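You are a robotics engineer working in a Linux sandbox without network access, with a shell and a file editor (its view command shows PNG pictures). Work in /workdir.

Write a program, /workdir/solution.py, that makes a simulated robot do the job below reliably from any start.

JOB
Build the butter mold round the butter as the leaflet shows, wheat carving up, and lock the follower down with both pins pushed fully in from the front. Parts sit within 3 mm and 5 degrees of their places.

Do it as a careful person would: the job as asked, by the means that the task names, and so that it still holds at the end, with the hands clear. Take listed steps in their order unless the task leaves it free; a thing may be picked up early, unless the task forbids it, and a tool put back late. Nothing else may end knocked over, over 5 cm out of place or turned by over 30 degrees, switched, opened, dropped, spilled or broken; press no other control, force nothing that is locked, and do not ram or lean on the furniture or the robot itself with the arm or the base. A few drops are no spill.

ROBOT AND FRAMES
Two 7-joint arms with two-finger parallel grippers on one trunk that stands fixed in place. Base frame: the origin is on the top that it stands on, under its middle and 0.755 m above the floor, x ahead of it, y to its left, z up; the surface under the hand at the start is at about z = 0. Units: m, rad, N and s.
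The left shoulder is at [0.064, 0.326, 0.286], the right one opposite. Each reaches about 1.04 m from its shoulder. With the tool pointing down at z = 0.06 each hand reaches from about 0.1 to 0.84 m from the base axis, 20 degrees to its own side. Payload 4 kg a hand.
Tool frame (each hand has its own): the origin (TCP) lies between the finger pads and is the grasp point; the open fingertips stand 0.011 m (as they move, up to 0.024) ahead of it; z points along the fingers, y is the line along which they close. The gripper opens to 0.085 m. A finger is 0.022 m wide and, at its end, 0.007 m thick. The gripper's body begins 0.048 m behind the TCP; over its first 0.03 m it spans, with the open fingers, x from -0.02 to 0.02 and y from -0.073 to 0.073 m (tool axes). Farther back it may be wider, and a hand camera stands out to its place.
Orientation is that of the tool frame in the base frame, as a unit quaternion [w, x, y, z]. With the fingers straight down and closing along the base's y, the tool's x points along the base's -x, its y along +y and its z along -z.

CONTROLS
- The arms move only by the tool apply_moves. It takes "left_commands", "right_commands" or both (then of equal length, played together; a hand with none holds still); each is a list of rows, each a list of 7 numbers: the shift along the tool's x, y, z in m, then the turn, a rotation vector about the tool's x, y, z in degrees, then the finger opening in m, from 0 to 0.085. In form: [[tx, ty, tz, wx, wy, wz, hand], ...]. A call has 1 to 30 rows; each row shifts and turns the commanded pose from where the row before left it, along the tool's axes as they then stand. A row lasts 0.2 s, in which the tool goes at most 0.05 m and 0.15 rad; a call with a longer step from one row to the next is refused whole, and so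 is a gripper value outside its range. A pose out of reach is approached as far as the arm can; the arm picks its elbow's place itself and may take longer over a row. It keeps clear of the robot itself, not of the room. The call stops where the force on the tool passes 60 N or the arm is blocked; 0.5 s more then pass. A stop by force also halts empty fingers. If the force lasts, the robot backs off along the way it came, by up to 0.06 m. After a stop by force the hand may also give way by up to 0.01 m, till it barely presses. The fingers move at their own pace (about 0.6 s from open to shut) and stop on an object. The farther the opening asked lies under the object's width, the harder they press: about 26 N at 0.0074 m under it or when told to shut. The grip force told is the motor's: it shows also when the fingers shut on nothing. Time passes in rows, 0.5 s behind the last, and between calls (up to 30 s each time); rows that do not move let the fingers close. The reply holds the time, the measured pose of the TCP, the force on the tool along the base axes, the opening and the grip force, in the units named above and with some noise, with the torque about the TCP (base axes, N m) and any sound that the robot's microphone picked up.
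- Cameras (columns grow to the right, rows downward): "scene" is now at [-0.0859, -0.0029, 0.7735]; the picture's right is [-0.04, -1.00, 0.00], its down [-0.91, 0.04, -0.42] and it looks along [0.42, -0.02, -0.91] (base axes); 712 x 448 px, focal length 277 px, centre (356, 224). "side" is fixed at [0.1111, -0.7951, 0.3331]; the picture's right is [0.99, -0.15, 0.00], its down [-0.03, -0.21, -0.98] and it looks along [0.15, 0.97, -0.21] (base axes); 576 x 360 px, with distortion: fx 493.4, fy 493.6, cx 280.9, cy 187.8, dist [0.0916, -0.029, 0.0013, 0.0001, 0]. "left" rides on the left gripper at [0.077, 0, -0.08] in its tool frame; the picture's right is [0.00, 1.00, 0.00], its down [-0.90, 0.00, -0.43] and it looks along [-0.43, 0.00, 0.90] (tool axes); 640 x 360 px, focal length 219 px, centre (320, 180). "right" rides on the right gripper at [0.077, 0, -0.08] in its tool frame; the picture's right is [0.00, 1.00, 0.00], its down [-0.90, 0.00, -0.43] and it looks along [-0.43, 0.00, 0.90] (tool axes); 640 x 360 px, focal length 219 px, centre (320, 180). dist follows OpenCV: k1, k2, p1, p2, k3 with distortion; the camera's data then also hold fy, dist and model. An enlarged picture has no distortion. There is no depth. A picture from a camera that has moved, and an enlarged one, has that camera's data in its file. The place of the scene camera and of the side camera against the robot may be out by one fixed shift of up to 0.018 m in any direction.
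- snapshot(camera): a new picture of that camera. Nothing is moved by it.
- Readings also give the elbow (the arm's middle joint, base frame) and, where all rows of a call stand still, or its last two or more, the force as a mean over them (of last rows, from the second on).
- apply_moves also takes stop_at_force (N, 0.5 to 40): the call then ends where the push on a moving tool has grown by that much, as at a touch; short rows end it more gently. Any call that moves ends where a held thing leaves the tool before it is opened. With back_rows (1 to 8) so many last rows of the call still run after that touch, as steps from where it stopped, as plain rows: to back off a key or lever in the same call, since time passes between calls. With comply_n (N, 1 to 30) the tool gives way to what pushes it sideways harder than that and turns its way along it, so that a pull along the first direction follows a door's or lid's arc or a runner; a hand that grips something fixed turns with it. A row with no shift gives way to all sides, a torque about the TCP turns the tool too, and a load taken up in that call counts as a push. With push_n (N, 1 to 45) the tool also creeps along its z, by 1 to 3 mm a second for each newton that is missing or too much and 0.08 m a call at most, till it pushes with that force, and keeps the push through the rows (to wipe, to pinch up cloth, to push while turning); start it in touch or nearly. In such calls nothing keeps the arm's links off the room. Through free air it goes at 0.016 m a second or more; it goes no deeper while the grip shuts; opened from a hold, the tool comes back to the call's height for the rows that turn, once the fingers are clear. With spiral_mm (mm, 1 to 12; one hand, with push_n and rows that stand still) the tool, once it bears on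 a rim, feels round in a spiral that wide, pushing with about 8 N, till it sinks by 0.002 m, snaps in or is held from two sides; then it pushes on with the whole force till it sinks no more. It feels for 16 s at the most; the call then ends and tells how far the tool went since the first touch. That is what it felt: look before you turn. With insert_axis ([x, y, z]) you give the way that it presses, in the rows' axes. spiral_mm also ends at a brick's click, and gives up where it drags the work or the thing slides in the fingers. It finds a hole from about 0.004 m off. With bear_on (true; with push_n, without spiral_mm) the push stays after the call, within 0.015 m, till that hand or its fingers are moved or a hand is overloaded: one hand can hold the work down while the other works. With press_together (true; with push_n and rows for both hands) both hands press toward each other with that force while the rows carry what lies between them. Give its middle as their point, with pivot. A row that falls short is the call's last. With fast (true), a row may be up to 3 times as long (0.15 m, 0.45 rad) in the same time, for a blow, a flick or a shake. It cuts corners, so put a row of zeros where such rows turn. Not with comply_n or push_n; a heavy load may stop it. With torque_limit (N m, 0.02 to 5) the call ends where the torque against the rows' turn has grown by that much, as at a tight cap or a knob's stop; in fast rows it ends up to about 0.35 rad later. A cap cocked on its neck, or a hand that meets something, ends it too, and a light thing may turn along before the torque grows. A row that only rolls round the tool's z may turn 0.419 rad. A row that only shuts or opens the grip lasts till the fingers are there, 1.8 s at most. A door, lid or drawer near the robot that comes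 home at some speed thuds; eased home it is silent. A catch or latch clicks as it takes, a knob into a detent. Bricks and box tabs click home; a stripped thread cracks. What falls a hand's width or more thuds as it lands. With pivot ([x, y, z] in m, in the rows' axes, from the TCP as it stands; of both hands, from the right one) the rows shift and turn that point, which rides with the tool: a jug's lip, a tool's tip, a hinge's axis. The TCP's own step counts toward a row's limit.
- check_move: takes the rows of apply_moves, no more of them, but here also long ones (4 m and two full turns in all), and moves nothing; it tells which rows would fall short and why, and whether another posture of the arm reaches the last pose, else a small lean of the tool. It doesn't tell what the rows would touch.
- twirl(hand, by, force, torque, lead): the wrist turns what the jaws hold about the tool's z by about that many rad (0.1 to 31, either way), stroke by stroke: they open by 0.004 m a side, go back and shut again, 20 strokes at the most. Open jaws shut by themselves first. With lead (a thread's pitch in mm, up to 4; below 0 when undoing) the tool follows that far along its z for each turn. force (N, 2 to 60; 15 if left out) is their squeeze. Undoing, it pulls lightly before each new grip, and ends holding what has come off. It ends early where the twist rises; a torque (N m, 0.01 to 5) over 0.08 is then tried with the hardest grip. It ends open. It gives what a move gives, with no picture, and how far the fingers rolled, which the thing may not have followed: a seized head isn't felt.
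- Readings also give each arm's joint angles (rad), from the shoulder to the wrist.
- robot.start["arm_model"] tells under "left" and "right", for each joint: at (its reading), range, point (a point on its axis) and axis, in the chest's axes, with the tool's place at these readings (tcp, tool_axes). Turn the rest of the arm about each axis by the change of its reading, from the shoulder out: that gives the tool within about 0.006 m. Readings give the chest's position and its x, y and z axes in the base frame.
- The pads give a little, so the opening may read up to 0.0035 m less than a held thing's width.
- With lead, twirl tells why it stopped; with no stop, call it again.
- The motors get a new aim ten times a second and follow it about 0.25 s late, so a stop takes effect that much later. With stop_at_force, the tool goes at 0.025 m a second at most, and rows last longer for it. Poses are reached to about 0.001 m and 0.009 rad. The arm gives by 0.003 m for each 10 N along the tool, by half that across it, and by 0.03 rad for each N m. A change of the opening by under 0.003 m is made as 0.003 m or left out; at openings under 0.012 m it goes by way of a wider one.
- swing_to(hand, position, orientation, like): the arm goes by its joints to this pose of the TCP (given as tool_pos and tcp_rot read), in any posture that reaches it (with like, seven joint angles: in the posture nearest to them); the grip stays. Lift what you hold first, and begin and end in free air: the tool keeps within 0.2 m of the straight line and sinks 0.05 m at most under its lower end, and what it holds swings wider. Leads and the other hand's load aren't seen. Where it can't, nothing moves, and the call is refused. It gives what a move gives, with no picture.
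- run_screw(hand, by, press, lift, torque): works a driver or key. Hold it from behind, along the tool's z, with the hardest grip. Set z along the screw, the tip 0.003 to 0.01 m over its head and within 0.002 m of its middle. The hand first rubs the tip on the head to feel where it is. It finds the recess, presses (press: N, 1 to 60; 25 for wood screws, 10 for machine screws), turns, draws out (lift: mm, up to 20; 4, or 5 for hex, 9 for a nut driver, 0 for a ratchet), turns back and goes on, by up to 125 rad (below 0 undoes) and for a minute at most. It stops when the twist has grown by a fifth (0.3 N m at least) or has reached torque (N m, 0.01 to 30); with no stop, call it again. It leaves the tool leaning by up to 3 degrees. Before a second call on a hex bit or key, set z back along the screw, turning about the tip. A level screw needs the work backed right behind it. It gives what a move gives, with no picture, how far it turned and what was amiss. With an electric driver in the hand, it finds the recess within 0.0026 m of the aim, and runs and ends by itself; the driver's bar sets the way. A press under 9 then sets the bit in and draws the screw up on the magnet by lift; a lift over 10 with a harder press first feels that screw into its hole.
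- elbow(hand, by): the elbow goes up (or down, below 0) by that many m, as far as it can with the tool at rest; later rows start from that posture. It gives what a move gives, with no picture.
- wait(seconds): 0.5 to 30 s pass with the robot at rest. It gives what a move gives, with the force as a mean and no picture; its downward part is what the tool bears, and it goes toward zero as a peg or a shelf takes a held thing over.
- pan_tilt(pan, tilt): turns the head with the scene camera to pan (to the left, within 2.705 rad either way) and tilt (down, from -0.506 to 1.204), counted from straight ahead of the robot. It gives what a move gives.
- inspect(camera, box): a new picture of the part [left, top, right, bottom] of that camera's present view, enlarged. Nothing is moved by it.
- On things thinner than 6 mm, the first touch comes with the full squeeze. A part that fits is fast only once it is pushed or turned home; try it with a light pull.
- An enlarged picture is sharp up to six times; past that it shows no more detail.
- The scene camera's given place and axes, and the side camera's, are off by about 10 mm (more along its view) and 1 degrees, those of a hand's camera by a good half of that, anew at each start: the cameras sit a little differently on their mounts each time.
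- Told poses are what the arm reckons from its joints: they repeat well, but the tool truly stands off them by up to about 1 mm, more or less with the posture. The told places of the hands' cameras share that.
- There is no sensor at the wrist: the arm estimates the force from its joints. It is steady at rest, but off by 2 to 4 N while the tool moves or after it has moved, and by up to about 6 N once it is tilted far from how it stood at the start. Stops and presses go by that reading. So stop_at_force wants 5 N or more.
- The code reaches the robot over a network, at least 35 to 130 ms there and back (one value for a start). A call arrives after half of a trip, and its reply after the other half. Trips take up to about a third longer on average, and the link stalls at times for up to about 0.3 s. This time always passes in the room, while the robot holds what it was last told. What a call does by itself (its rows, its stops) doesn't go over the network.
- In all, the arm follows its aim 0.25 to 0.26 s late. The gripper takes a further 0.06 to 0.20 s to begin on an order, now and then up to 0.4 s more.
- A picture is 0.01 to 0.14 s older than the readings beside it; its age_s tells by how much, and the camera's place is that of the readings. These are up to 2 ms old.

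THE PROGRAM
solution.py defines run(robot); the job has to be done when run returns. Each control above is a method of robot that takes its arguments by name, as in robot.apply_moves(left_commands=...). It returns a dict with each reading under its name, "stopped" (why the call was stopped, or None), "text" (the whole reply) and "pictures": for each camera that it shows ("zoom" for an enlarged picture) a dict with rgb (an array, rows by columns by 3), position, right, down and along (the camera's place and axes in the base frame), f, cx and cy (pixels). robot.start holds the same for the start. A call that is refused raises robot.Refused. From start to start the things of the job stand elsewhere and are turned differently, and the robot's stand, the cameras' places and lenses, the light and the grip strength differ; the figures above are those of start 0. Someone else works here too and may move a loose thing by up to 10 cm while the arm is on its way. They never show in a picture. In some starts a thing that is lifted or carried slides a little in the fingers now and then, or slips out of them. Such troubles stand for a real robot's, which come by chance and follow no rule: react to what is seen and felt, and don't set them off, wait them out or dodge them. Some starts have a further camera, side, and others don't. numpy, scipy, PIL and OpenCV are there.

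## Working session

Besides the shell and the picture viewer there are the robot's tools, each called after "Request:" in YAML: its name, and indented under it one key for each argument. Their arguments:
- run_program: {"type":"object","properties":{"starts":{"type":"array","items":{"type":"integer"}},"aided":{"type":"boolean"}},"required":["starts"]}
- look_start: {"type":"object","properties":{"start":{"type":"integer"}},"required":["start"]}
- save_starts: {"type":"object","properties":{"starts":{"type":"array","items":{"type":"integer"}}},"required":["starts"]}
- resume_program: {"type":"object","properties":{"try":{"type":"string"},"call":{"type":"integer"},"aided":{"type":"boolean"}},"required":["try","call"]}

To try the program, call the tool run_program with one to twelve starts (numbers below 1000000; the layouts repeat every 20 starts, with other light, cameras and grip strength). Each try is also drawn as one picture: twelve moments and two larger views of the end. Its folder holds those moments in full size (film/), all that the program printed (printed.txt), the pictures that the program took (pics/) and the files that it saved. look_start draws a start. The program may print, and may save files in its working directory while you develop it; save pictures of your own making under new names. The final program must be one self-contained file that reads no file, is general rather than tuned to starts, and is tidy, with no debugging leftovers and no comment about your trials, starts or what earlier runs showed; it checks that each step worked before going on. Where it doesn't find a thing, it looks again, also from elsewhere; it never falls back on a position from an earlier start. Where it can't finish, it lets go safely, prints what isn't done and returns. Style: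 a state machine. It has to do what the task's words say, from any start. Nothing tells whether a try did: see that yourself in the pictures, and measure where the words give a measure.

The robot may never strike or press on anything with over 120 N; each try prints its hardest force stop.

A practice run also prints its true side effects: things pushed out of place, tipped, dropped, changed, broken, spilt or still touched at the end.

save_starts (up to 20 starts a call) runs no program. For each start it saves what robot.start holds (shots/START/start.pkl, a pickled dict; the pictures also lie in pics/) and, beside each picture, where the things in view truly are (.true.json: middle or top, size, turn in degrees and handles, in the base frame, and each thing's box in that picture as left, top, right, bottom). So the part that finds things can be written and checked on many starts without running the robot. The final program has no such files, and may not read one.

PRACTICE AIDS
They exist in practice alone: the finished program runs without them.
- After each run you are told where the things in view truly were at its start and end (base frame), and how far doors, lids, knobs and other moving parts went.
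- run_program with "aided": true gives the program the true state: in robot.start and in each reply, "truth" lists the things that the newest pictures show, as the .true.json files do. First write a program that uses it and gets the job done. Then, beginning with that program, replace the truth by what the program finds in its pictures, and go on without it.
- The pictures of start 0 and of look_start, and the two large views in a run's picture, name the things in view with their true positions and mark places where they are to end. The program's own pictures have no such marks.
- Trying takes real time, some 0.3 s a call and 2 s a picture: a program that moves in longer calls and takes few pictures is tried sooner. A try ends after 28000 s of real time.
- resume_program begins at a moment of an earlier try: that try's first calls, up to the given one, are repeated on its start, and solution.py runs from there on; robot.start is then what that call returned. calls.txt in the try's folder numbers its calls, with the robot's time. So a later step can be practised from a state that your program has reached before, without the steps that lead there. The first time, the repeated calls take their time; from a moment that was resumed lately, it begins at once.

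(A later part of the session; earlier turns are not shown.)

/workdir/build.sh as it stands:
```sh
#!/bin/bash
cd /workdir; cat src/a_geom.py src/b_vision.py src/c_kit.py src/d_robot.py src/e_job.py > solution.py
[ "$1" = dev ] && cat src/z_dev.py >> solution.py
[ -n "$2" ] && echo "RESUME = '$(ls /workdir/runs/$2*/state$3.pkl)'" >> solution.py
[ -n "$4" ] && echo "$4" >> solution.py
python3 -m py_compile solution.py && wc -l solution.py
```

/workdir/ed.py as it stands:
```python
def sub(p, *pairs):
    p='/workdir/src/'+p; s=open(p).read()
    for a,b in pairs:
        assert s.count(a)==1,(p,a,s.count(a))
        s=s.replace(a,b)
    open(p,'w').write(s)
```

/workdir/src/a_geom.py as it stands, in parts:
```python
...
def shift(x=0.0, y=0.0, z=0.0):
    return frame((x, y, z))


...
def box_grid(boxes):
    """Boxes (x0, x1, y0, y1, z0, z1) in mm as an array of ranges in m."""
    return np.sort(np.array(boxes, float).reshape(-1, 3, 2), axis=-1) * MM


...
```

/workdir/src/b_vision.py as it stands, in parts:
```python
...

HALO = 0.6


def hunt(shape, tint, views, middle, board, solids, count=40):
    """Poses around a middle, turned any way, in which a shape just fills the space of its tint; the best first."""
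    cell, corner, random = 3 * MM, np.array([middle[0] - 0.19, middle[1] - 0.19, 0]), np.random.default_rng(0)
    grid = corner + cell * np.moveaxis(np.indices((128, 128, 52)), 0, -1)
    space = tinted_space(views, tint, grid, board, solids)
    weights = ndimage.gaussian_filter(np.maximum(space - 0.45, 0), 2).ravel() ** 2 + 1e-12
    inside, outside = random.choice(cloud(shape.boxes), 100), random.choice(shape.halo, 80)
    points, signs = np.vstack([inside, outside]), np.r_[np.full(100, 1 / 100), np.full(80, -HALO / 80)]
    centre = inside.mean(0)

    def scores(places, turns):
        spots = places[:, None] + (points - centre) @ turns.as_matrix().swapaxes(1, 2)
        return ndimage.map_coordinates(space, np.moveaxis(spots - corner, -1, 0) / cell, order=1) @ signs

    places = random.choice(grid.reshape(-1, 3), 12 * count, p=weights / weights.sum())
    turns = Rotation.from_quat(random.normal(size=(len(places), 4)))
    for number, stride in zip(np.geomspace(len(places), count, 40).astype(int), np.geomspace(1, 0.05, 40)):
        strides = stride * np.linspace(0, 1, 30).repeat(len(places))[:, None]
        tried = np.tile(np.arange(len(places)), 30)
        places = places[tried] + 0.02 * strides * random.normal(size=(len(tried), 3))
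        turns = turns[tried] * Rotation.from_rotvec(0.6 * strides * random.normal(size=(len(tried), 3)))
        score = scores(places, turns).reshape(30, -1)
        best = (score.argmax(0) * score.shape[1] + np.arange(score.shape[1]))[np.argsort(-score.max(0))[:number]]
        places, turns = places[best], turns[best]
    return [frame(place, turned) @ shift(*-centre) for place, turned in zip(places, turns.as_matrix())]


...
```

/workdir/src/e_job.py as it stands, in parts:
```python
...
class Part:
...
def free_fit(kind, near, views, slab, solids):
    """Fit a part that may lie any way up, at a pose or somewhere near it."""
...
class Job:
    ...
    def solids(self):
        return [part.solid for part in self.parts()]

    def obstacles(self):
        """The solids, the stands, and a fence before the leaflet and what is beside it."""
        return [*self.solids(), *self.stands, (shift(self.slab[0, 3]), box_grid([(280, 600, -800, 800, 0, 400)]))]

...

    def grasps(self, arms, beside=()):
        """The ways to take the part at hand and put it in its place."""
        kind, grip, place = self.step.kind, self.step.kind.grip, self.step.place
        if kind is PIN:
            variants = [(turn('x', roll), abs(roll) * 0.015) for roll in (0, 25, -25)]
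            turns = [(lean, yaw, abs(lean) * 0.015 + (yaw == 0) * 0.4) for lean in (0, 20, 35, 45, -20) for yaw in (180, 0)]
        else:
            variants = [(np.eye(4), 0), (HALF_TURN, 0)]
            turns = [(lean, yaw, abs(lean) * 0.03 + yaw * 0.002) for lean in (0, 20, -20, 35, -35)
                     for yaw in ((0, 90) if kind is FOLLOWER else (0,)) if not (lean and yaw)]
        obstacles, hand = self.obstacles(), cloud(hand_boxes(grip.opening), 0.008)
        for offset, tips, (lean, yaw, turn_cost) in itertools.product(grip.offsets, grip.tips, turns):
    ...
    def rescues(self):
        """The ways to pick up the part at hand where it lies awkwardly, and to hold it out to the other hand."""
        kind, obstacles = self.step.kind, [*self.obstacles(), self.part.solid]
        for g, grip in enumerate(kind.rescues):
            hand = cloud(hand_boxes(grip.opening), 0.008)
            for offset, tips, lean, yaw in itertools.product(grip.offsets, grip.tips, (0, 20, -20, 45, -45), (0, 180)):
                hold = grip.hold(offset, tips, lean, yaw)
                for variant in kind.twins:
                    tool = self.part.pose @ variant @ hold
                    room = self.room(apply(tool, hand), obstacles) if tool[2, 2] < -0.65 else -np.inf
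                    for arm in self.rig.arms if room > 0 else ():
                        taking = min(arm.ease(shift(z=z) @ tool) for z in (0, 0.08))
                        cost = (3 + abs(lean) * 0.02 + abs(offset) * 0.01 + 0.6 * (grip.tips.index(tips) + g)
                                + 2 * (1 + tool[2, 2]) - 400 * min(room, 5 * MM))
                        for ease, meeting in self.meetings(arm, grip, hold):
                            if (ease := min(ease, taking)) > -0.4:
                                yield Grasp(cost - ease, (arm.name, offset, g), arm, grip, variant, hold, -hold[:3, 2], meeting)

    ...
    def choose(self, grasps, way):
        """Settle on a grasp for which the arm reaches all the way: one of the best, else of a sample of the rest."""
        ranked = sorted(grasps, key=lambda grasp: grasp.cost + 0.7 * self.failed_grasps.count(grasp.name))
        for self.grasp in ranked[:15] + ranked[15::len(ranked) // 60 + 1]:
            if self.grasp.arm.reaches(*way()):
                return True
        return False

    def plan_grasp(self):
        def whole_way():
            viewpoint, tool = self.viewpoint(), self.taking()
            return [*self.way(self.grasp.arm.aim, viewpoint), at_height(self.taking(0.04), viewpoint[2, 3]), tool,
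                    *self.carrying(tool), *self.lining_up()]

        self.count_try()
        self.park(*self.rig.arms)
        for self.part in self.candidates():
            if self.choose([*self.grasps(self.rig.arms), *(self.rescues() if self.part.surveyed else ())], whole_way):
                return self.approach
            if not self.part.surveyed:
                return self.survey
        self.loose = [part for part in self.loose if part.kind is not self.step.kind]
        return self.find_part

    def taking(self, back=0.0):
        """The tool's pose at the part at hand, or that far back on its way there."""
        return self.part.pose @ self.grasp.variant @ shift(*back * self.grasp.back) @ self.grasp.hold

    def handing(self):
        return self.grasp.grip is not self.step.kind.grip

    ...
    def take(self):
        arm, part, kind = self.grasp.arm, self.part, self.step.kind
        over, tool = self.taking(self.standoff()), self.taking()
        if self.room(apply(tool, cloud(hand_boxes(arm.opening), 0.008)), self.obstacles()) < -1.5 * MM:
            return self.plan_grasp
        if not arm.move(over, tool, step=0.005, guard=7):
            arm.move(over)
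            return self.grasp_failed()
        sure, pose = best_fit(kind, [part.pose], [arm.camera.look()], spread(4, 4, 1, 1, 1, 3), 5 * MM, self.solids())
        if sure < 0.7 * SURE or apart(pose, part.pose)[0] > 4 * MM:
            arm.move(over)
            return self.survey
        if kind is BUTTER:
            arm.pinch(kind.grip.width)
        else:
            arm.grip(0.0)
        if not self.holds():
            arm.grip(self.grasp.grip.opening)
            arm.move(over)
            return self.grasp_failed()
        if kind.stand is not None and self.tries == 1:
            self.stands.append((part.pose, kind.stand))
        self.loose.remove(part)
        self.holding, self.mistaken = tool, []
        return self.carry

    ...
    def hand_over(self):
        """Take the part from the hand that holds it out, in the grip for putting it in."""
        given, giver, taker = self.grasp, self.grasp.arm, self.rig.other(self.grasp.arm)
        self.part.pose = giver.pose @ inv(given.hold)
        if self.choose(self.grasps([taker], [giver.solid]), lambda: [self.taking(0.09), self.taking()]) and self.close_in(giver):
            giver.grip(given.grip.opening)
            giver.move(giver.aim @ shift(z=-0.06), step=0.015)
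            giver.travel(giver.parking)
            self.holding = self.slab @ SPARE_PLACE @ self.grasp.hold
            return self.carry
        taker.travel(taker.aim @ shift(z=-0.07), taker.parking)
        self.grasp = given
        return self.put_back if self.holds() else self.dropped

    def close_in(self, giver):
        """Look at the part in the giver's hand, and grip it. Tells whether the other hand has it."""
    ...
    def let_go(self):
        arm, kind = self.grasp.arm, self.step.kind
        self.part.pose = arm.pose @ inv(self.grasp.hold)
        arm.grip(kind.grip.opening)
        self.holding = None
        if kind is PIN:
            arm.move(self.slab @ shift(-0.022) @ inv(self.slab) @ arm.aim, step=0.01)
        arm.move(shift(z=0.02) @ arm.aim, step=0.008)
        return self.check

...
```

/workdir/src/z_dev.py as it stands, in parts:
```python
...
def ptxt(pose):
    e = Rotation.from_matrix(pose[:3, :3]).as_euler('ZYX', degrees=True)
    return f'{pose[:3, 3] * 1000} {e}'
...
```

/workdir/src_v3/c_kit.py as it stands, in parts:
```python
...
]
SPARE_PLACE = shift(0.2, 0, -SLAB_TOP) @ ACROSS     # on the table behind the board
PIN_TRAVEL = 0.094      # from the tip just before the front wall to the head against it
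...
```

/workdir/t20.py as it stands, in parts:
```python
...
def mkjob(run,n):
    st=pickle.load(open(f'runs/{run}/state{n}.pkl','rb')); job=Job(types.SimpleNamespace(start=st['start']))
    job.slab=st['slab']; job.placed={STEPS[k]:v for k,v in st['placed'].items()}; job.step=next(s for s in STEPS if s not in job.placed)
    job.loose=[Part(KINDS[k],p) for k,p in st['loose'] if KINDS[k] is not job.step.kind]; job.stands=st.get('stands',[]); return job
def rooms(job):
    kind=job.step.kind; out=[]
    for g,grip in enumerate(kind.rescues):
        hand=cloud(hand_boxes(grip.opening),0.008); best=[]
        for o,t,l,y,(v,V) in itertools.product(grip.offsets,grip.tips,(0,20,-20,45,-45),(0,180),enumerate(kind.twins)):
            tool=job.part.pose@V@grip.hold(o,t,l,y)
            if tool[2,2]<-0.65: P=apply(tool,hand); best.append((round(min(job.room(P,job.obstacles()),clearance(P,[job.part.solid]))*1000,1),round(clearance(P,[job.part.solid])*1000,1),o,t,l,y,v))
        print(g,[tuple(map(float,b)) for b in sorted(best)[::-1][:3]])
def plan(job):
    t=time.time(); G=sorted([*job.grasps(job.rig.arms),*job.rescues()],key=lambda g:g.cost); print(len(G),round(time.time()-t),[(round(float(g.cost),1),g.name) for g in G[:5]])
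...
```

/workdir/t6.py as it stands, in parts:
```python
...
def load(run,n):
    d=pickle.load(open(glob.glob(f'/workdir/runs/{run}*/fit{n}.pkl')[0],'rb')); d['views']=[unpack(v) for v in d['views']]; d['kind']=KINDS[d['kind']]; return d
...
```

```bash
cd /workdir && cat t20.py h2.py h3.py lg.sh lg2.sh t6.py; ls runs | tail -20
```

```text
from t6 import *
import types
def mkjob(run,n):
    st=pickle.load(open(f'runs/{run}/state{n}.pkl','rb')); job=Job(types.SimpleNamespace(start=st['start']))
    job.slab=st['slab']; job.placed={STEPS[k]:v for k,v in st['placed'].items()}; job.step=next(s for s in STEPS if s not in job.placed)
    job.loose=[Part(KINDS[k],p) for k,p in st['loose'] if KINDS[k] is not job.step.kind]; job.stands=st.get('stands',[]); return job
def rooms(job):
    kind=job.step.kind; out=[]
    for g,grip in enumerate(kind.rescues):
        hand=cloud(hand_boxes(grip.opening),0.008); best=[]
        for o,t,l,y,(v,V) in itertools.product(grip.offsets,grip.tips,(0,20,-20,45,-45),(0,180),enumerate(kind.twins)):
            tool=job.part.pose@V@grip.hold(o,t,l,y)
            if tool[2,2]<-0.65: P=apply(tool,hand); best.append((round(min(job.room(P,job.obstacles()),clearance(P,[job.part.solid]))*1000,1),round(clearance(P,[job.part.solid])*1000,1),o,t,l,y,v))
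        print(g,[tuple(map(float,b)) for b in sorted(best)[::-1][:3]])
def plan(job):
    t=time.time(); G=sorted([*job.grasps(job.rig.arms),*job.rescues()],key=lambda g:g.cost); print(len(G),round(time.time()-t),[(round(float(g.cost),1),g.name) for g in G[:5]])
if __name__=='__main__':
    job=mkjob(sys.argv[1],sys.argv[2]); job.part=Part(job.step.kind,load(sys.argv[3],int(sys.argv[4]))['pose'],True); rooms(job); plan(job)
def HOOK(job, spy):
    inner = job.carry
    def carry():
        i = STEPS.index(job.step)
        if DROPS.get(i) and not job.handing():
            x, y, z, yaw, roll = DROPS[i].pop(0); arm = job.grasp.arm
            part = arm.aim @ inv(job.grasp.hold)
            goal = shift(job.slab[0, 3] + x * MM, job.slab[1, 3] + y * MM, z * MM) @ turn('z', yaw) @ frame(rotation=part[:3, :3]) @ turn('x', roll) @ job.grasp.hold
            arm.move(shift(z=0.015) @ arm.aim, step=0.008); arm.travel(*job.way(arm.aim, goal, 0.08))
            arm.grip(0.085); arm.emptied = True; log('SABOTAGE', job.step.name, x, y, z, yaw, roll)
            arm.move(shift(z=0.05) @ arm.aim)
            return job.dropped
        return inner()
    job.carry = carry
def HOOK(job, spy):
    rng = np.random.default_rng(int(abs(spy.start['pictures']['scene']['position'][2]) * 1e6) + SEED)
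    todo = {i: int(rng.integers(2, 17)) for i in range(9) if rng.random() < SHARE}; left = [None]
    log('DROPS', todo)
    inner, command = job.carry, Arm.command
    def carry():
        left[0] = todo.pop(STEPS.index(job.step), None)
        try: return inner()
        finally: left[0] = None
    def cmd(s, rows, **k):
        if left[0] is not None and s is job.grasp.arm:
            if left[0] < len(rows):
                n = left[0]; left[0] = None
                rows = [list(r) for r in rows[:n + 3]]
                for r in rows[n:]: r[6] = min(0.085, s.width + 0.012)
                command(s, rows); s.emptied = True; s.aim = s.pose
                log('SABOTAGE', job.step.name, ptxt(s.pose @ inv(job.grasp.hold)))
                return 'sabotage'
            left[0] -= len(rows)
        return command(s, rows, **k)
    job.carry = carry; Arm.command = cmd
    _travel = Arm.travel
    def travel(s, *t, **k): return s.move(*t, **k) or (not s.rig.readings['stopped'] and apart(s.aim, t[-1])[0] < 0.02 and s.move(t[-1]))
#!/bin/bash
# condensed log
grep -v "measure_mold mold 0.[789]\|^plan_grasp\|^let_go\|^check #\|^take #\|^insert #\|apply_moves stopped: stopped in row [0-9]* (.* hand): the force on the tool changed" $(ls -d /workdir/runs/$1 2>/dev/null || ls -d /workdir/runs/$1*)/log.txt | sed 's/(true yaw/(/; s/  */ /g; s/\[ /[/g; s/ \]/]/g' | cut -c1-${2:-150}
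#!/bin/bash
/workdir/lg.sh $1 ${3:-125} | sed -n "/$2/,\$p" | grep -v "still_there\|^find_part\|search pin 0.22\|search wheat\|close_in\|check: \|move .* True\|search.*\[\]" | sed 's/\] \[[-0-9., ]*$/]/; s/ real=[0-9]*//; s/ t=[0-9.]*//'
import pickle,glob,json,sys,time
for f in ('a_geom','b_vision','c_kit','d_robot','e_job'): exec(compile(open(f'/workdir/src/{f}.py').read(),f,'exec'))
from mont import mont
np.set_printoptions(precision=2,suppress=True,linewidth=200)
K6=np.array([1e3,1e3,1e3,57.296,57.296,57.296])
KINDS={k.name:k for k in (SLAB,BLOCK,SHORT,LONG,BUTTER,FOLLOWER,PIN)}
def unpack(d):
    rgb=cv2.imdecode(d['png'],1); P=d['pose']
    v=View(dict(rgb=rgb,position=P[:3,3],right=P[:3,0],down=P[:3,1],along=P[:3,2],f=d['f'],cx=d['centre'][0]+.5,cy=d['centre'][1]+.5),covers=d['covers'],grey=d['grey']); v.raw=rgb
    return v
def load(run,n):
    d=pickle.load(open(glob.glob(f'/workdir/runs/{run}*/fit{n}.pkl')[0],'rb')); d['views']=[unpack(v) for v in d['views']]; d['kind']=KINDS[d['kind']]; return d
def draw(view,items,k=1,gain=1.2,solids=(),crop=None):
    im=cv2.resize(np.clip(view.raw[...,::-1].astype(float)*gain,0,255).astype(np.uint8),None,fx=k,fy=k,interpolation=cv2.INTER_CUBIC)
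    for i,(shape,T) in enumerate(items):
        P,_,_=view.outline(shape,T,solids)
        for u in view.project(apply(T,P)): cv2.circle(im,tuple(np.round((u+0.5)*k-0.5).astype(int).tolist()),1 if k>1 else 0,[(0,255,0),(255,0,255),(255,255,0)][i%3],-1)
    return im
def ptxt(pose):
    e = Rotation.from_matrix(pose[:3, :3]).as_euler('ZYX', degrees=True)
    return f'{pose[:3, 3] * 1000} {e}'
def show(run,ns,name,k=1):
    ims=[]
    for n in ns:
        d=load(run,n)
        for v in d['views']: ims.append(draw(v,[(d['kind'].shape,d['pose'])],k,solids=d['solids']))
    H=max(i.shape[0] for i in ims); W=max(i.shape[1] for i in ims); c=2 if len(ims)>1 else 1; r=(len(ims)+c-1)//c
    out=np.zeros((r*H,c*W,3),np.uint8)
    for i,im in enumerate(ims): out[i//c*H:i//c*H+im.shape[0],i%c*W:i%c*W+im.shape[1]]=im
    cv2.imwrite(f'/workdir/v/{name}.png',out)
031_start6
031_start8
031_start9
032_start18
033_start18
034_start18
035_start9
036_start9
037_start9
038_start9
039_start33
040_start33
041_start33
042_start33
043_start11
043_start15
043_start16
043_start17
043_start19
043_start7
```

```bash
cd /workdir && cat > t30.py <<'E'
import json,glob,numpy as np
kit=('wheat','short','long','pin','worked','follower','board','slab')
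for s in range(20):
    T={}
    for f in glob.glob(f'shots/{s}/pics/*.true.json'):
        d=json.load(open(f)); t=d['things'] if isinstance(d,dict) else d
        for u in t: T[(u['name'],tuple(u.get('centre',())))]=u
    slab=[u for u in T.values() if 'slab' in u['name']][0]['centre']
    out=[]
    for u in T.values():
        if any(k in u['name'] for k in kit): continue
        if 'centre' not in u: out.append(str(u)[:80]); continue
        c=(np.array(u['centre'])-[slab[0],slab[1],0])*1000
        out.append(f"{u['name'][:12]} {c[:2].round().astype(int).tolist()} {(np.array(u.get('size',[0]))*1000).astype(int).tolist()} yaw{u.get('yaw')}")
    print(s,slab[:2],'; '.join(out))
E
python3 t30.py
```

```text
0 [0.265, 0.03] dinner candl [420, 392] [241, 21, 22] yaw118.0; leaflet [400, 70] [420, 193, 265] yaw-90.0
1 [0.215, -0.02] dinner candl [387, 391] [241, 21, 22] yaw63.0; leaflet [400, 70] [420, 193, 265] yaw-90.0; candlestick [386, 390] [90, 90, 140] yaw-122.0; dinner candl [430, 559] [241, 21, 22] yaw95.0
2 [0.215, -0.02] dinner candl [413, 410] [241, 21, 22] yaw93.0; leaflet [400, 70] [420, 193, 265] yaw-90.0; candlestick [414, 408] [90, 90, 140] yaw-91.0; dinner candl [409, 561] [241, 21, 22] yaw85.0
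3 [0.265, -0.02] dinner candl [418, 416] [241, 21, 22] yaw68.0; leaflet [400, 70] [420, 193, 265] yaw-90.0; dinner candl [379, 557] [241, 21, 22] yaw95.0; candlestick [418, 414] [90, 90, 140] yaw-116.0
4 [0.265, 0.03] dinner candl [428, 388] [241, 21, 22] yaw109.0; dinner candl [363, 543] [241, 21, 22] yaw119.0; leaflet [400, 70] [420, 193, 265] yaw-90.0; candlestick [428, 387] [90, 90, 140] yaw-75.0; candlestick [364, 542] [90, 90, 140] yaw-65.0
5 [0.215, -0.02] dinner candl [385, 374] [241, 21, 22] yaw88.0; leaflet [400, 70] [420, 193, 265] yaw-90.0; candlestick [385, 373] [90, 90, 140] yaw-96.0; dinner candl [402, 549] [241, 21, 22] yaw122.0; candlestick [403, 548] [90, 90, 140] yaw-62.0
6 [0.265, 0.03] leaflet [400, 70] [420, 193, 265] yaw-90.0
7 [0.265, -0.07] dinner candl [383, 389] [241, 21, 22] yaw73.0; leaflet [400, 70] [420, 193, 265] yaw-90.0; candlestick [383, 388] [90, 90, 140] yaw-111.0; dinner candl [396, 565] [241, 21, 22] yaw91.0; serving turn [356, -512] [0] yawNone
8 [0.265, 0.03] dinner candl [422, 391] [241, 21, 22] yaw84.0; leaflet [400, 70] [420, 193, 265] yaw-90.0; dinner candl [372, 541] [241, 21, 22] yaw77.0
9 [0.265, -0.02] dinner candl [418, 407] [241, 21, 22] yaw100.0; dinner candl [406, 559] [241, 21, 22] yaw97.0; candlestick [419, 405] [90, 90, 140] yaw-84.0; leaflet [400, 70] [420, 193, 265] yaw-90.0; candlestick [406, 557] [90, 90, 140] yaw-87.0
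10 [0.215, -0.07] leaflet [400, 70] [420, 193, 265] yaw-90.0; dinner candl [374, 424] [241, 21, 22] yaw76.0; candlestick [374, 423] [90, 90, 140] yaw-108.0; serving turn [313, -450] [0] yawNone; dinner candl [394, 556] [241, 21, 22] yaw101.0
11 [0.215, -0.07] leaflet [400, 70] [420, 193, 265] yaw-90.0; dinner candl [401, 398] [241, 21, 22] yaw73.0; candlestick [401, 397] [90, 90, 140] yaw-111.0; serving turn [374, -467] [0] yawNone; dinner candl [365, 542] [241, 21, 22] yaw100.0
12 [0.265, 0.03] dinner candl [395, 425] [241, 21, 22] yaw100.0; candlestick [396, 424] [90, 90, 140] yaw-84.0; leaflet [400, 70] [420, 193, 265] yaw-90.0; dinner candl [438, 550] [241, 21, 22] yaw91.0; candlestick [439, 548] [90, 90, 140] yaw-93.0
13 [0.265, -0.12] dinner candl [390, 375] [241, 21, 22] yaw105.0; leaflet [400, 70] [420, 193, 265] yaw-90.0; serving turn [350, -553] [0] yawNone; candlestick [391, 374] [90, 90, 140] yaw-79.0
14 [0.265, -0.02] dinner candl [380, 363] [241, 21, 22] yaw105.0; leaflet [400, 70] [420, 193, 265] yaw-90.0; candlestick [381, 362] [90, 90, 140] yaw-79.0; dinner candl [434, 538] [241, 21, 22] yaw102.0
15 [0.265, 0.03] dinner candl [390, 357] [241, 21, 22] yaw110.0; leaflet [400, 70] [420, 193, 265] yaw-90.0; candlestick [391, 356] [90, 90, 140] yaw-74.0
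16 [0.265, -0.07] dinner candl [387, 427] [241, 21, 22] yaw84.0; leaflet [400, 70] [420, 193, 265] yaw-90.0
17 [0.265, -0.07] dinner candl [409, 399] [241, 21, 22] yaw101.0; leaflet [400, 70] [420, 193, 265] yaw-90.0; candlestick [409, 397] [90, 90, 140] yaw-84.0; dinner candl [415, 543] [241, 21, 22] yaw95.0
18 [0.215, -0.02] dinner candl [410, 399] [241, 21, 22] yaw93.0; leaflet [400, 70] [420, 193, 265] yaw-90.0; dinner candl [403, 535] [241, 21, 22] yaw92.0; candlestick [410, 398] [90, 90, 140] yaw-91.0
19 [0.215, -0.02] leaflet [400, 70] [420, 193, 265] yaw-90.0; dinner candl [420, 417] [241, 21, 22] yaw77.0; serving turn [342, -445] [0] yawNone; dinner candl [426, 550] [241, 21, 22] yaw102.0; candlestick [420, 416] [90, 90, 140] yaw-108.0
```

View /workdir/start0/pics/000_scene.png

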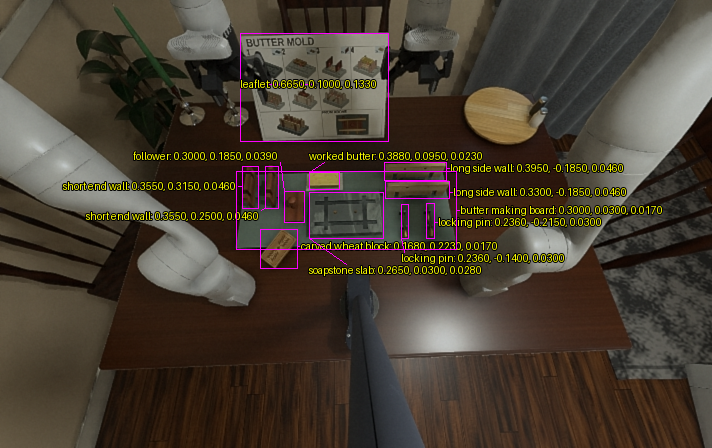

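```bash
cd /workdir && cp -r src src_v4 && cat > e1.py <<'E'
from ed import sub
sub('b_vision.py',("HALO = 0.6\n\n\n",""),("np.full(80, -HALO / 80)","np.full(80, -0.6 / 80)"))
sub('c_kit.py',("SPARE_PLACE =","FENCE = box_grid([(295, 600, -800, 800, 0, 70), (345, 600, -800, 800, 0, 400)])     # before the leaflet, from the slab\nSPARE_PLACE ="))
sub('e_job.py',
('''        """The solids, the stands, and a fence before the leaflet and what is beside it."""
        return [*self.solids(), *self.stands, (shift(self.slab[0, 3]), box_grid([(280, 600, -800, 800, 0, 400)]))]''',
'''        return [*self.solids(), *self.stands, (shift(self.slab[0, 3]), FENCE)]'''),
('''    def grasps(self, arms, beside=()):
        """The ways to take the part at hand and put it in its place."""
        kind, grip, place = self.step.kind, self.step.kind.grip, self.step.place
''','''    def grasps(self, arms, grip, beside=()):
        """The ways to take the part at hand in that grip and put it in its place."""
        kind, place = self.step.kind, self.step.place
'''),
('''        """The ways to pick up the part at hand where it lies awkwardly, and to hold it out to the other hand."""
        kind, obstacles = self.step.kind, [*self.obstacles(), self.part.solid]
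''','''        """The ways to take the part at hand where it lies awkwardly: with less slack, or to hand it over."""
        kind, obstacles = self.step.kind, [*self.obstacles(), self.part.solid]
        for grasp in self.grasps(self.rig.arms, replace(kind.grip, slack=0.004)):
            yield replace(grasp, cost=grasp.cost + 1)
'''),
('''            if self.choose([*self.grasps(self.rig.arms), *(self.rescues() if self.part.surveyed else ())], whole_way):
''','''            rescues = self.rescues() if self.part.surveyed else ()
            if self.choose([*self.grasps(self.rig.arms, self.step.kind.grip), *rescues], whole_way):
'''),
("return self.grasp.grip is not self.step.kind.grip","return self.grasp.grip in self.step.kind.rescues"),
('''        if self.choose(self.grasps([taker], [giver.solid]), lambda: [self.taking(0.09), self.taking()]) and self.close_in(giver):
''','''        grasps = self.grasps([taker], self.step.kind.grip, [giver.solid])
        if self.choose(grasps, lambda: [self.taking(0.09), self.taking()]) and self.close_in(giver):
'''),
("arm.grip(kind.grip.opening)\n        self.holding = None","arm.grip(self.grasp.grip.opening)\n        self.holding = None"),
)
E
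python3 e1.py; sed -i 's/job.grasps(job.rig.arms),\*job.rescues()/job.grasps(job.rig.arms,job.step.kind.grip),*job.rescues()/' t20.py
for r in 11 15 16 17 19; do echo == $r; ls runs/043_start$r | grep state | tr '\n' ' '; echo; grep "survey \|SABOT" runs/043_start$r/log.txt | grep -v "^survey" | cut -c1-170 | tail -4; done
```

```text
== 11
state113.pkl state184.pkl state34.pkl state85.pkl 
    [53] survey butter 0.92 [0.98, 0.86, 0.94, 0.94] [485.2 -93.5   0.6] [98.6 -0.3  0.8] err [-0.6 -0.6  0.6] (true yaw -81.0 tilt 180)
    [55] survey butter 0.90 [0.98, 0.76, 0.96, 0.95] [484.9 -93.5   0.4] [-81.5   0.3  -1.4] err [-0.9 -0.5  0.4] (true yaw -81.0 tilt 180)
    [56] survey butter 0.89 [0.96, 0.73, 0.95, 0.87] [485.2 -93.2   0.4] [98.4 -0.5 -0. ] err [-0.8 -0.3  0.4] (true yaw -81.0 tilt 180)
    [57] survey butter 0.90 [0.97, 0.79, 0.97, 0.94] [485.  -93.2   0.7] [98.2 -1.   1.3] err [-0.7 -0.4  0.7] (true yaw -81.0 tilt 180)
== 15
state128.pkl state157.pkl state34.pkl state59.pkl 
    [52] survey butter 0.88 [0.9, 0.94, 0.95, 0.96] [363.7  81.5  12.3] [-92.9  -0.2   0.2] err [-2.3  0.5  0.3] (true yaw -93.0 tilt 0)
    [53] survey butter 0.90 [0.95, 0.95, 0.98, 0.72] [363.8  81.4  11.9] [87.1  0.1 -0.7] err [-2.3  0.5 -0.1] (true yaw -93.0 tilt 0)
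    [54] survey butter 0.89 [0.92, 0.96, 0.95, 0.96] [363.8  81.4  12. ] [87.2  0.4 -0.2] err [-2.3  0.5  0. ] (true yaw -93.0 tilt 0)
    [55] survey butter 0.88 [0.9, 0.95, 0.96, 0.98] [363.8  81.4  12.1] [87.2  0.3 -0.7] err [-2.3  0.5  0.1] (true yaw -93.0 tilt 0)
== 16
state172.pkl state34.pkl state59.pkl state87.pkl 
SABOTAGE the butter [264.2 -71.3 136.5] [90.2 -0.2 -0.3]
    [49] survey butter 0.87 [0.87, 0.91, 0.97, 0.77] [369.3 -29.4  12.3] [94.3  1.3  0.5] err [-1.6 -1.2  0.3] (true yaw -86.0 tilt 180)
    [52] survey butter 0.94 [0.95, 0.96, 0.97, 0.95] [370.3 -28.5  11.9] [94.4 -0.1  1. ] err [-0.5 -0.5 -0.1] (true yaw -86.0 tilt 180)
    [57] survey butter 0.94 [0.94, 0.95, 0.95, 0.98] [370.3 -28.7  12.1] [94.5  0.1  1.9] err [-0.4 -0.6  0.1] (true yaw -86.0 tilt 180)
== 17
state123.pkl state153.pkl state181.pkl state320.pkl state34.pkl 
    [180] survey side wall 0.87 [0.9, 0.92, 0.88, 0.85] [ 396.4 -268.    13.7] [90.2 -0.  -0.1] err [ 1.4 -2.   1.7] (true yaw -90.0 tilt 0)
    [196] survey side wall 0.59 [0.6, 0.63, 0.73, 0.61] [ 400.  -275.5   24.2] [ 89.5  -0.  104.5] err [-0.  -1.8 -4.3] (true yaw -91.0 tilt 115)
    [198] survey side wall 0.57 [0.59, 0.64, 0.73, 0.6] [ 399.9 -275.9   25.8] [ 89.5   0.1 104.7] err [-0.2 -2.2 -2.9] (true yaw -91.0 tilt 115)
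    [200] survey side wall 0.57 [0.59, 0.61, 0.76, 0.6] [ 400.1 -275.7   25.8] [ 89.5   0.  104.7] err [-0.  -2.  -2.8] (true yaw -91.0 tilt 115)
== 19
state117.pkl state179.pkl state207.pkl state34.pkl state59.pkl state88.pkl 
    [64] survey side wall 0.53 [0.09, 0.52, 0.56, 0.49] [261.7 -16.9  30.7] [90.3 -0.2  0.1] err [12.8  3.   0.7] (true yaw -90.0 tilt 0)
    [65] survey side wall 0.43 [0.28, 0.34, 0.49, 0.41] [267.7 -12.   31.4] [90.4 -0.1 -4.9] err [15.8  7.9  1.2] (true yaw -90.0 tilt 0)
    [66] survey side wall 0.15 [0.11, 0.2, 0.29, 0.17] [205.1 -68.7 128.9] [   0.5  -16.1 -149. ] err [ 48.1 -31.   -0.1] (true yaw -92.0 tilt 47)
    [68] survey side wall 0.42 [0.0, 0.9, 0.0, 0.0] [213.5  -3.    7.3] [-92.3  -0.9  93.5] err [-69.4  18.3 -58.7] (true yaw -90.0 tilt 0)
```

```bash
cd /workdir && python3 t20.py 043_start11 184 043_start11 57; python3 t20.py 043_start15 157 043_start15 55;  python3 t20.py 043_start16 172 043_start16 57; grep -n "survey side" runs/043_start19/log.txt runs/043_start17/log.txt | cut -c1-200 | head -20; cat t27.py
```

```text
0 1 []
0 1 []
184 1 [(-0.1, ('right', 20, 0, 0, 1)), (-0.1, ('left', -20, 0, 0, 0)), (0.0, ('right', 10, 0, 0, 1)), (0.0, ('left', -10, 0, 0, 0)), (0.1, ('left', 0, 0, 0, 0))]
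runs/043_start19/log.txt:144:    [60] survey side wall 0.43 [0.0, 0.96, 0.0, 0.0] [210.9  -2.8  10.4] [-92.3  -0.8  92.3] err [-72.   18.5 -55. ] (true yaw -90.0 tilt 0)
runs/043_start19/log.txt:161:    [62] survey side wall 0.20 [0.34, 0.16, 0.23, 0.24] [180.8  -5.4 111.6] [-95.9   2.5 161.7] err [  5.3  17.1 -21.6] (true yaw -92.0 tilt 47)
runs/043_start19/log.txt:178:    [63] survey side wall 0.53 [0.08, 0.52, 0.55, 0.49] [262.  -16.9  30.7] [90.3 -0.1 -0. ] err [13.   3.   0.7] (true yaw -90.0 tilt 0)
runs/043_start19/log.txt:196:    [64] survey side wall 0.53 [0.09, 0.52, 0.56, 0.49] [261.7 -16.9  30.7] [90.3 -0.2  0.1] err [12.8  3.   0.7] (true yaw -90.0 tilt 0)
runs/043_start19/log.txt:214:    [65] survey side wall 0.43 [0.28, 0.34, 0.49, 0.41] [267.7 -12.   31.4] [90.4 -0.1 -4.9] err [15.8  7.9  1.2] (true yaw -90.0 tilt 0)
runs/043_start19/log.txt:229:    [66] survey side wall 0.15 [0.11, 0.2, 0.29, 0.17] [205.1 -68.7 128.9] [   0.5  -16.1 -149. ] err [ 48.1 -31.   -0.1] (true yaw -92.0 tilt 47)
runs/043_start19/log.txt:243:    [68] survey side wall 0.42 [0.0, 0.9, 0.0, 0.0] [213.5  -3.    7.3] [-92.3  -0.9  93.5] err [-69.4  18.3 -58.7] (true yaw -90.0 tilt 0)
runs/043_start17/log.txt:187:    [66] survey side wall 0.17 [0.14, 0.23, 0.3, 0.22] [327.8 -69.3  55.1] [91.2 -4.5 -3.2] err [  9.   2. -21.] (true yaw -94.0 tilt 61)
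runs/043_start17/log.txt:249:    [83] survey side wall 0.86 [0.91, 0.89, 0.83, 0.87] [ 396.2 -284.3   13.7] [90.  -0.  -0.2] err [ 1.  -2.3  1.7] (true yaw -90.0 tilt 0)
runs/043_start17/log.txt:300:    [99] survey side wall 0.86 [0.87, 0.89, 0.85, 0.88] [ 395.4 -285.9   13.7] [90.1 -0.1 -0. ] err [ 0.4 -1.9  1.7] (true yaw -90.0 tilt 0)
runs/043_start17/log.txt:356:    [115] survey side wall 0.85 [0.88, 0.87, 0.83, 0.88] [ 396.  -289.    13.7] [90.2  0.  -0.2] err [ 0.9 -2.   1.7] (true yaw -90.0 tilt 0)
runs/043_start17/log.txt:415:    [134] survey side wall 0.85 [0.87, 0.87, 0.85, 0.88] [ 396.  -289.3   13.8] [90.   0.  -0.2] err [ 0.9 -1.3  1.8] (true yaw -90.0 tilt 0)
runs/043_start17/log.txt:472:    [158] survey side wall 0.85 [0.86, 0.92, 0.86, 0.84] [ 396.2 -282.3   13.4] [89.9 -0.  -0.1] err [ 1.2 -2.3  1.4] (true yaw -90.0 tilt 0)
runs/043_start17/log.txt:531:    [180] survey side wall 0.87 [0.9, 0.92, 0.88, 0.85] [ 396.4 -268.    13.7] [90.2 -0.  -0.1] err [ 1.4 -2.   1.7] (true yaw -90.0 tilt 0)
runs/043_start17/log.txt:596:    [196] survey side wall 0.59 [0.6, 0.63, 0.73, 0.61] [ 400.  -275.5   24.2] [ 89.5  -0.  104.5] err [-0.  -1.8 -4.3] (true yaw -91.0 tilt 115)
runs/043_start17/log.txt:615:    [198] survey side wall 0.57 [0.59, 0.64, 0.73, 0.6] [ 399.9 -275.9   25.8] [ 89.5   0.1 104.7] err [-0.2 -2.2 -2.9] (true yaw -91.0 tilt 115)
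runs/043_start17/log.txt:634:    [200] survey side wall 0.57 [0.59, 0.61, 0.76, 0.6] [ 400.1 -275.7   25.8] [ 89.5   0.  104.7] err [-0.  -2.  -2.8] (true yaw -91.0 tilt 115)
from t6 import *
import re
from multiprocessing import Pool
cv2.setNumThreads(1)
cases=[]
for run in sorted(glob.glob('runs/03[3467]_*')+glob.glob('runs/04[0-9]_*')):
    seen=[]
    for l in open(run+'/log.txt'):
        m=re.match(r'\s+\[(\d+)\] survey ([a-z ]+) ([01]\.\d\d)',l)
        if m and 'err' in l:
            d=pickle.load(open(f'{run}/fit{m[1]}.pkl','rb')); near=d['guesses'][:3,3]
            key=(m[2],tuple(sorted(tuple(np.round(np.array(t['centre'])*100)) for t in d['truth'])))
            if seen.count(key)<2 and min(np.linalg.norm((t['centre']-near)[:2]) for t in d['truth'])<0.16: cases.append((run[5:],int(m[1]))); seen.append(key)
def one(c):
    d=load(*c); k=d['kind']; t=time.time()
    s,p=free_fit(k,d['guesses'],d['views'],d['solids'][0][0],d['solids']); mid=Part(k,p).middle
    b=k.shape.corners; mid=apply(p,(b.min(0)+b.max(0))/2)
    tr=min(d['truth'],key=lambda u:np.linalg.norm(u['centre']-mid))
    return f"{c[0][:3]}_{c[0][9:]}:{c[1]} {k.name[:6]} {s:.2f} e{np.linalg.norm(tr['centre']-mid)*1000:.0f} t{tr['tilt']}", np.linalg.norm(tr['centre']-mid)<0.004 and s>0.5, time.time()-t
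if __name__=='__main__':
    if len(sys.argv)>1: exec(sys.argv[1])
    with Pool(2) as p: res=p.map(one,cases,1)
    print(sum(r[1] for r in res),'of',len(res),'mean s',np.mean([r[2] for r in res]).round(1)); print('; '.join(r[0] for r in res if not r[1]))
```

```bash
cd /workdir && cat > t31.py <<'E'
from t20 import *
for run,st,n in (('043_start19',179,60),('043_start19',179,62),('043_start19',207,62),('043_start17',181,66)):
    job=mkjob(run,st); d=load(run,n)
    s,p=free_fit(d['kind'],d['guesses'],d['views'],d['solids'][0][0],d['solids'])
    print(run,n,job.step.name,round(s,2),ptxt(p),[(t['centre'],t['tilt']) for t in d['truth']])
    job.part=Part(job.step.kind,p,True); rooms(job); plan(job)
E
python3 t31.py
```

```text
043_start19 60 the back wall 0.83 [190.93 -17.47  78.42] [-92.14   1.62  46.9 ] [([0.249, -0.02, 0.064], 0), ([0.165, -0.02, 0.101], 47)]
0 [(5.5, 7.0, 77.0, 0.0, 20.0, 180.0, 0.0), (5.5, 7.0, 77.0, 0.0, 20.0, 0.0, 0.0), (5.2, 7.0, 77.0, -4.0, 20.0, 180.0, 0.0)]
1 [(-1.6, -0.1, -5.0, 0.0, -45.0, 180.0, 0.0), (-1.6, -0.1, -5.0, 0.0, -45.0, 0.0, 0.0), (-2.6, 1.0, -5.0, 0.0, -20.0, 180.0, 0.0)]
2 [(-0.1, -0.1, -5.0, 0.0, -45.0, 180.0, 0.0), (-0.1, -0.1, -5.0, 0.0, -45.0, 0.0, 0.0), (-1.1, -0.1, 0.0, 0.0, -45.0, 180.0, 0.0)]
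3 []
4 []
557 1 [(-0.8, ('right', 0, 0, 0, 0)), (-0.8, ('left', 0, 0, 0, 1)), (-0.7, ('left', 20, 0, 0, 1)), (-0.7, ('right', -20, 0, 0, 0)), (-0.6, ('right', 20, 0, 0, 0))]
043_start19 62 the back wall 0.84 [190.86 -17.4   78.58] [-92.16   1.57  46.78] [([0.249, -0.02, 0.064], 0), ([0.165, -0.02, 0.101], 47)]
0 [(5.4, 7.0, 77.0, 0.0, 20.0, 180.0, 0.0), (5.4, 7.0, 77.0, 0.0, 20.0, 0.0, 0.0), (5.2, 7.0, 77.0, -4.0, 20.0, 180.0, 0.0)]
1 [(-1.4, -0.1, -5.0, 0.0, -45.0, 180.0, 0.0), (-1.4, -0.1, -5.0, 0.0, -45.0, 0.0, 0.0), (-2.4, 1.0, -5.0, 0.0, -20.0, 180.0, 0.0)]
2 [(-0.1, -0.1, -5.0, 0.0, -45.0, 180.0, 0.0), (-0.1, -0.1, -5.0, 0.0, -45.0, 0.0, 0.0), (-0.9, -0.1, 0.0, 0.0, -45.0, 180.0, 0.0)]
3 []
4 []
557 1 [(-0.8, ('right', 0, 0, 0, 0)), (-0.8, ('left', 0, 0, 0, 1)), (-0.7, ('right', -20, 0, 0, 0)), (-0.7, ('left', 20, 0, 0, 1)), (-0.6, ('right', 20, 0, 0, 0))]
043_start19 62 the front wall 0.84 [190.86 -17.4   78.58] [-92.16   1.57  46.78] [([0.249, -0.02, 0.064], 0), ([0.165, -0.02, 0.101], 47)]
0 [(-1.7, 7.0, 77.0, 0.0, 20.0, 180.0, 0.0), (-1.7, 7.0, 77.0, 0.0, 20.0, 0.0, 0.0), (-1.8, 7.0, 77.0, -4.0, 20.0, 180.0, 0.0)]
1 [(-1.9, -0.1, -5.0, 0.0, -45.0, 180.0, 0.0), (-1.9, -0.1, -5.0, 0.0, -45.0, 0.0, 0.0), (-2.9, 1.0, -5.0, 0.0, -20.0, 180.0, 0.0)]
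2 [(-0.1, -0.1, -5.0, 0.0, -45.0, 180.0, 0.0), (-0.1, -0.1, -5.0, 0.0, -45.0, 0.0, 0.0), (-1.4, -1.2, -5.0, -4.0, -45.0, 180.0, 0.0)]
3 []
4 []
304 1 [(-0.9, ('right', 0, 0, 0, 0)), (-0.9, ('left', 0, 0, 0, 1)), (-0.8, ('left', 20, 0, 0, 1)), (-0.8, ('right', -20, 0, 0, 0)), (-0.7, ('right', 20, 0, 0, 0))]
043_start17 66 the butter 0.81 [286.51 -72.52  93.84] [85.96 -3.16 60.81] [([0.317, -0.074, 0.11], 61), ([0.395, -0.285, 0.046], 0)]
572 1 [(-0.5, ('right', 0, 0, 0, 1)), (-0.4, ('right', 10, 0, 0, 1)), (-0.4, ('right', -10, 0, 0, 1)), (-0.3, ('right', 0, 0, 0, 0)), (-0.3, ('right', 20, 0, 0, 1))]
```

```bash
cd /workdir && ./build.sh dev && for f in src/[a-e]*.py; do awk -v f=$f 'length>120{print f":"NR": "length": "$0}' $f; done; python3 -m pyflakes solution.py 2>&1 | head
```

```text
1799 solution.py
src/a_geom.py:223: 122:     within = box_grid([(-54, -34, -5.4, 5.4, -5.4, 5.4), (-34, 49, -1.9, 1.9, -1.9, 1.9), (49, 54, -0.9, 0.9, -0.9, 0.9)])
src/c_kit.py:6: 127: BOARD_CORNERS = np.array([(-90, -320, -26), (160, -320, -26), (160, 320, -26), (-90, 320, -26)]) * MM     # from the slab's top
src/c_kit.py:71: 132:             Grip(0.012, (half - 25, half - 12), (-18, 0, 18), shift(z=0.034) @ ON_END), Grip(0.012, (-20, -12), (0, 18, -18), OVER))
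src/c_kit.py:81: 131:              rescues=(Grip(0.054, (-10, -6), (30, -30, 39, -39), OVER), Grip(0.012, (10, 17), (38, -38), shift(z=0.006) @ ON_FACE),
src/c_kit.py:89: 128: FOLLOWER = Kind('follower', FOLLOWER_SHAPE, (0.50, 0.28), [upright(101, 55, 10)], Grip(0.024, (24,)), hover=0.034, press=-0.001,
src/c_kit.py:90: 124:                 rescues=(Grip(0.055, (-8,), (0, 30, -30), OVER), Grip(0.010, (10, 17), (38, -38), shift(z=0.005) @ ON_FACE),
src/d_robot.py:144: 122:             poses += [shift(*origin[:3, 3] + t * run) @ turn('z', start + t * (end - start)) @ upright_a @ twist(t * lean)
src/d_robot.py:211: 124:         return abs(self.width - width) < min(6 * MM, 0.6 * width) and (self.read('gripper_force') > 0.8 or not self.emptied)
src/e_job.py:134: 130:             if sure > SURE and np.mean([clearance(point[None], solids) < 0 for point in apply(pose, kind.shape.core[::9])]) < 0.2:
src/e_job.py:241: 121:         sure, pose = best_fit(self.mold, [self.slab], [view], spread(3, 3, 0.7, 0.1, 0.1, 1), 5 * MM, self.before_mold())
src/e_job.py:243: 121:             for _, found in search(self.mold, view, self.slab[:3, 3], (0.12, 0.12), [BOARD_TOP], self.before_mold())[:1]:
src/e_job.py:259: 123:         side = self.rig.other(arm).camera.look(np.vstack([Part(SLAB, self.slab).corners, around(self.part.corners, 0.01)]))
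src/e_job.py:310: 125:         for y, z, yaw in ((0.06, 0.19, 0), (0, 0.19, 130), (0, 0.16, 45), (0, 0.19, -45), (0, 0.16, -130), (-0.06, 0.18, 0)):
src/e_job.py:326: 126:         self.slab = fit(SLAB_SHAPE, slab, views, spread(3, 3, 0, 0, 0, 1), 3 * MM, mount_doubt=spread(3, 3, 3, 0.5, 0.5, 0.5))
src/e_job.py:375: 128:             tool = shift(*middle[:2], 0.2) @ turn('z', arm.azimuth(shift(*middle) @ DOWN) + yaw * arm.side) @ DOWN @ shift(0.05)
src/e_job.py:413: 134:                 if missing() and part.in_sight(view, self.solids()) and not afloat and not any(other.covers(part) for other in known):
src/e_job.py:426: 124:             turns = [(lean, yaw, abs(lean) * 0.015 + (yaw == 0) * 0.4) for lean in (0, 20, 35, 45, -20) for yaw in (180, 0)]
src/e_job.py:437: 122:                 places = [pose for pose in places if clearance(apply(self.slab @ pose, points), obstacles) > 1.5 * MM][:1]
src/e_job.py:449: 152:                                 + 3 * (1 - self.part.pose[2, 2]) - 250 * min(room, 4 * MM) + 0.001 * abs(arm.winding(tools[0]) - arm.winding(tools[1])))
src/e_job.py:450: 121:                         yield Grasp(cost, (arm.name, offset, lean, yaw, v), arm, grip, variant, hold, np.eye(3)[2], pose)
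src/e_job.py:470: 128:                                 yield Grasp(cost - ease, (arm.name, offset, g), arm, grip, variant, hold, -hold[:3, 2], meeting)
src/e_job.py:658: 125:         doubt = {PIN: spread(3, 1, 4, 0, 5, 1), FOLLOWER: spread(2, 2, 4, 4, 4, 4)}.get(kind, spread(3, 0.5, 4, 0.5, 4, 0.5))
python3.13: No module named pyflakes
```

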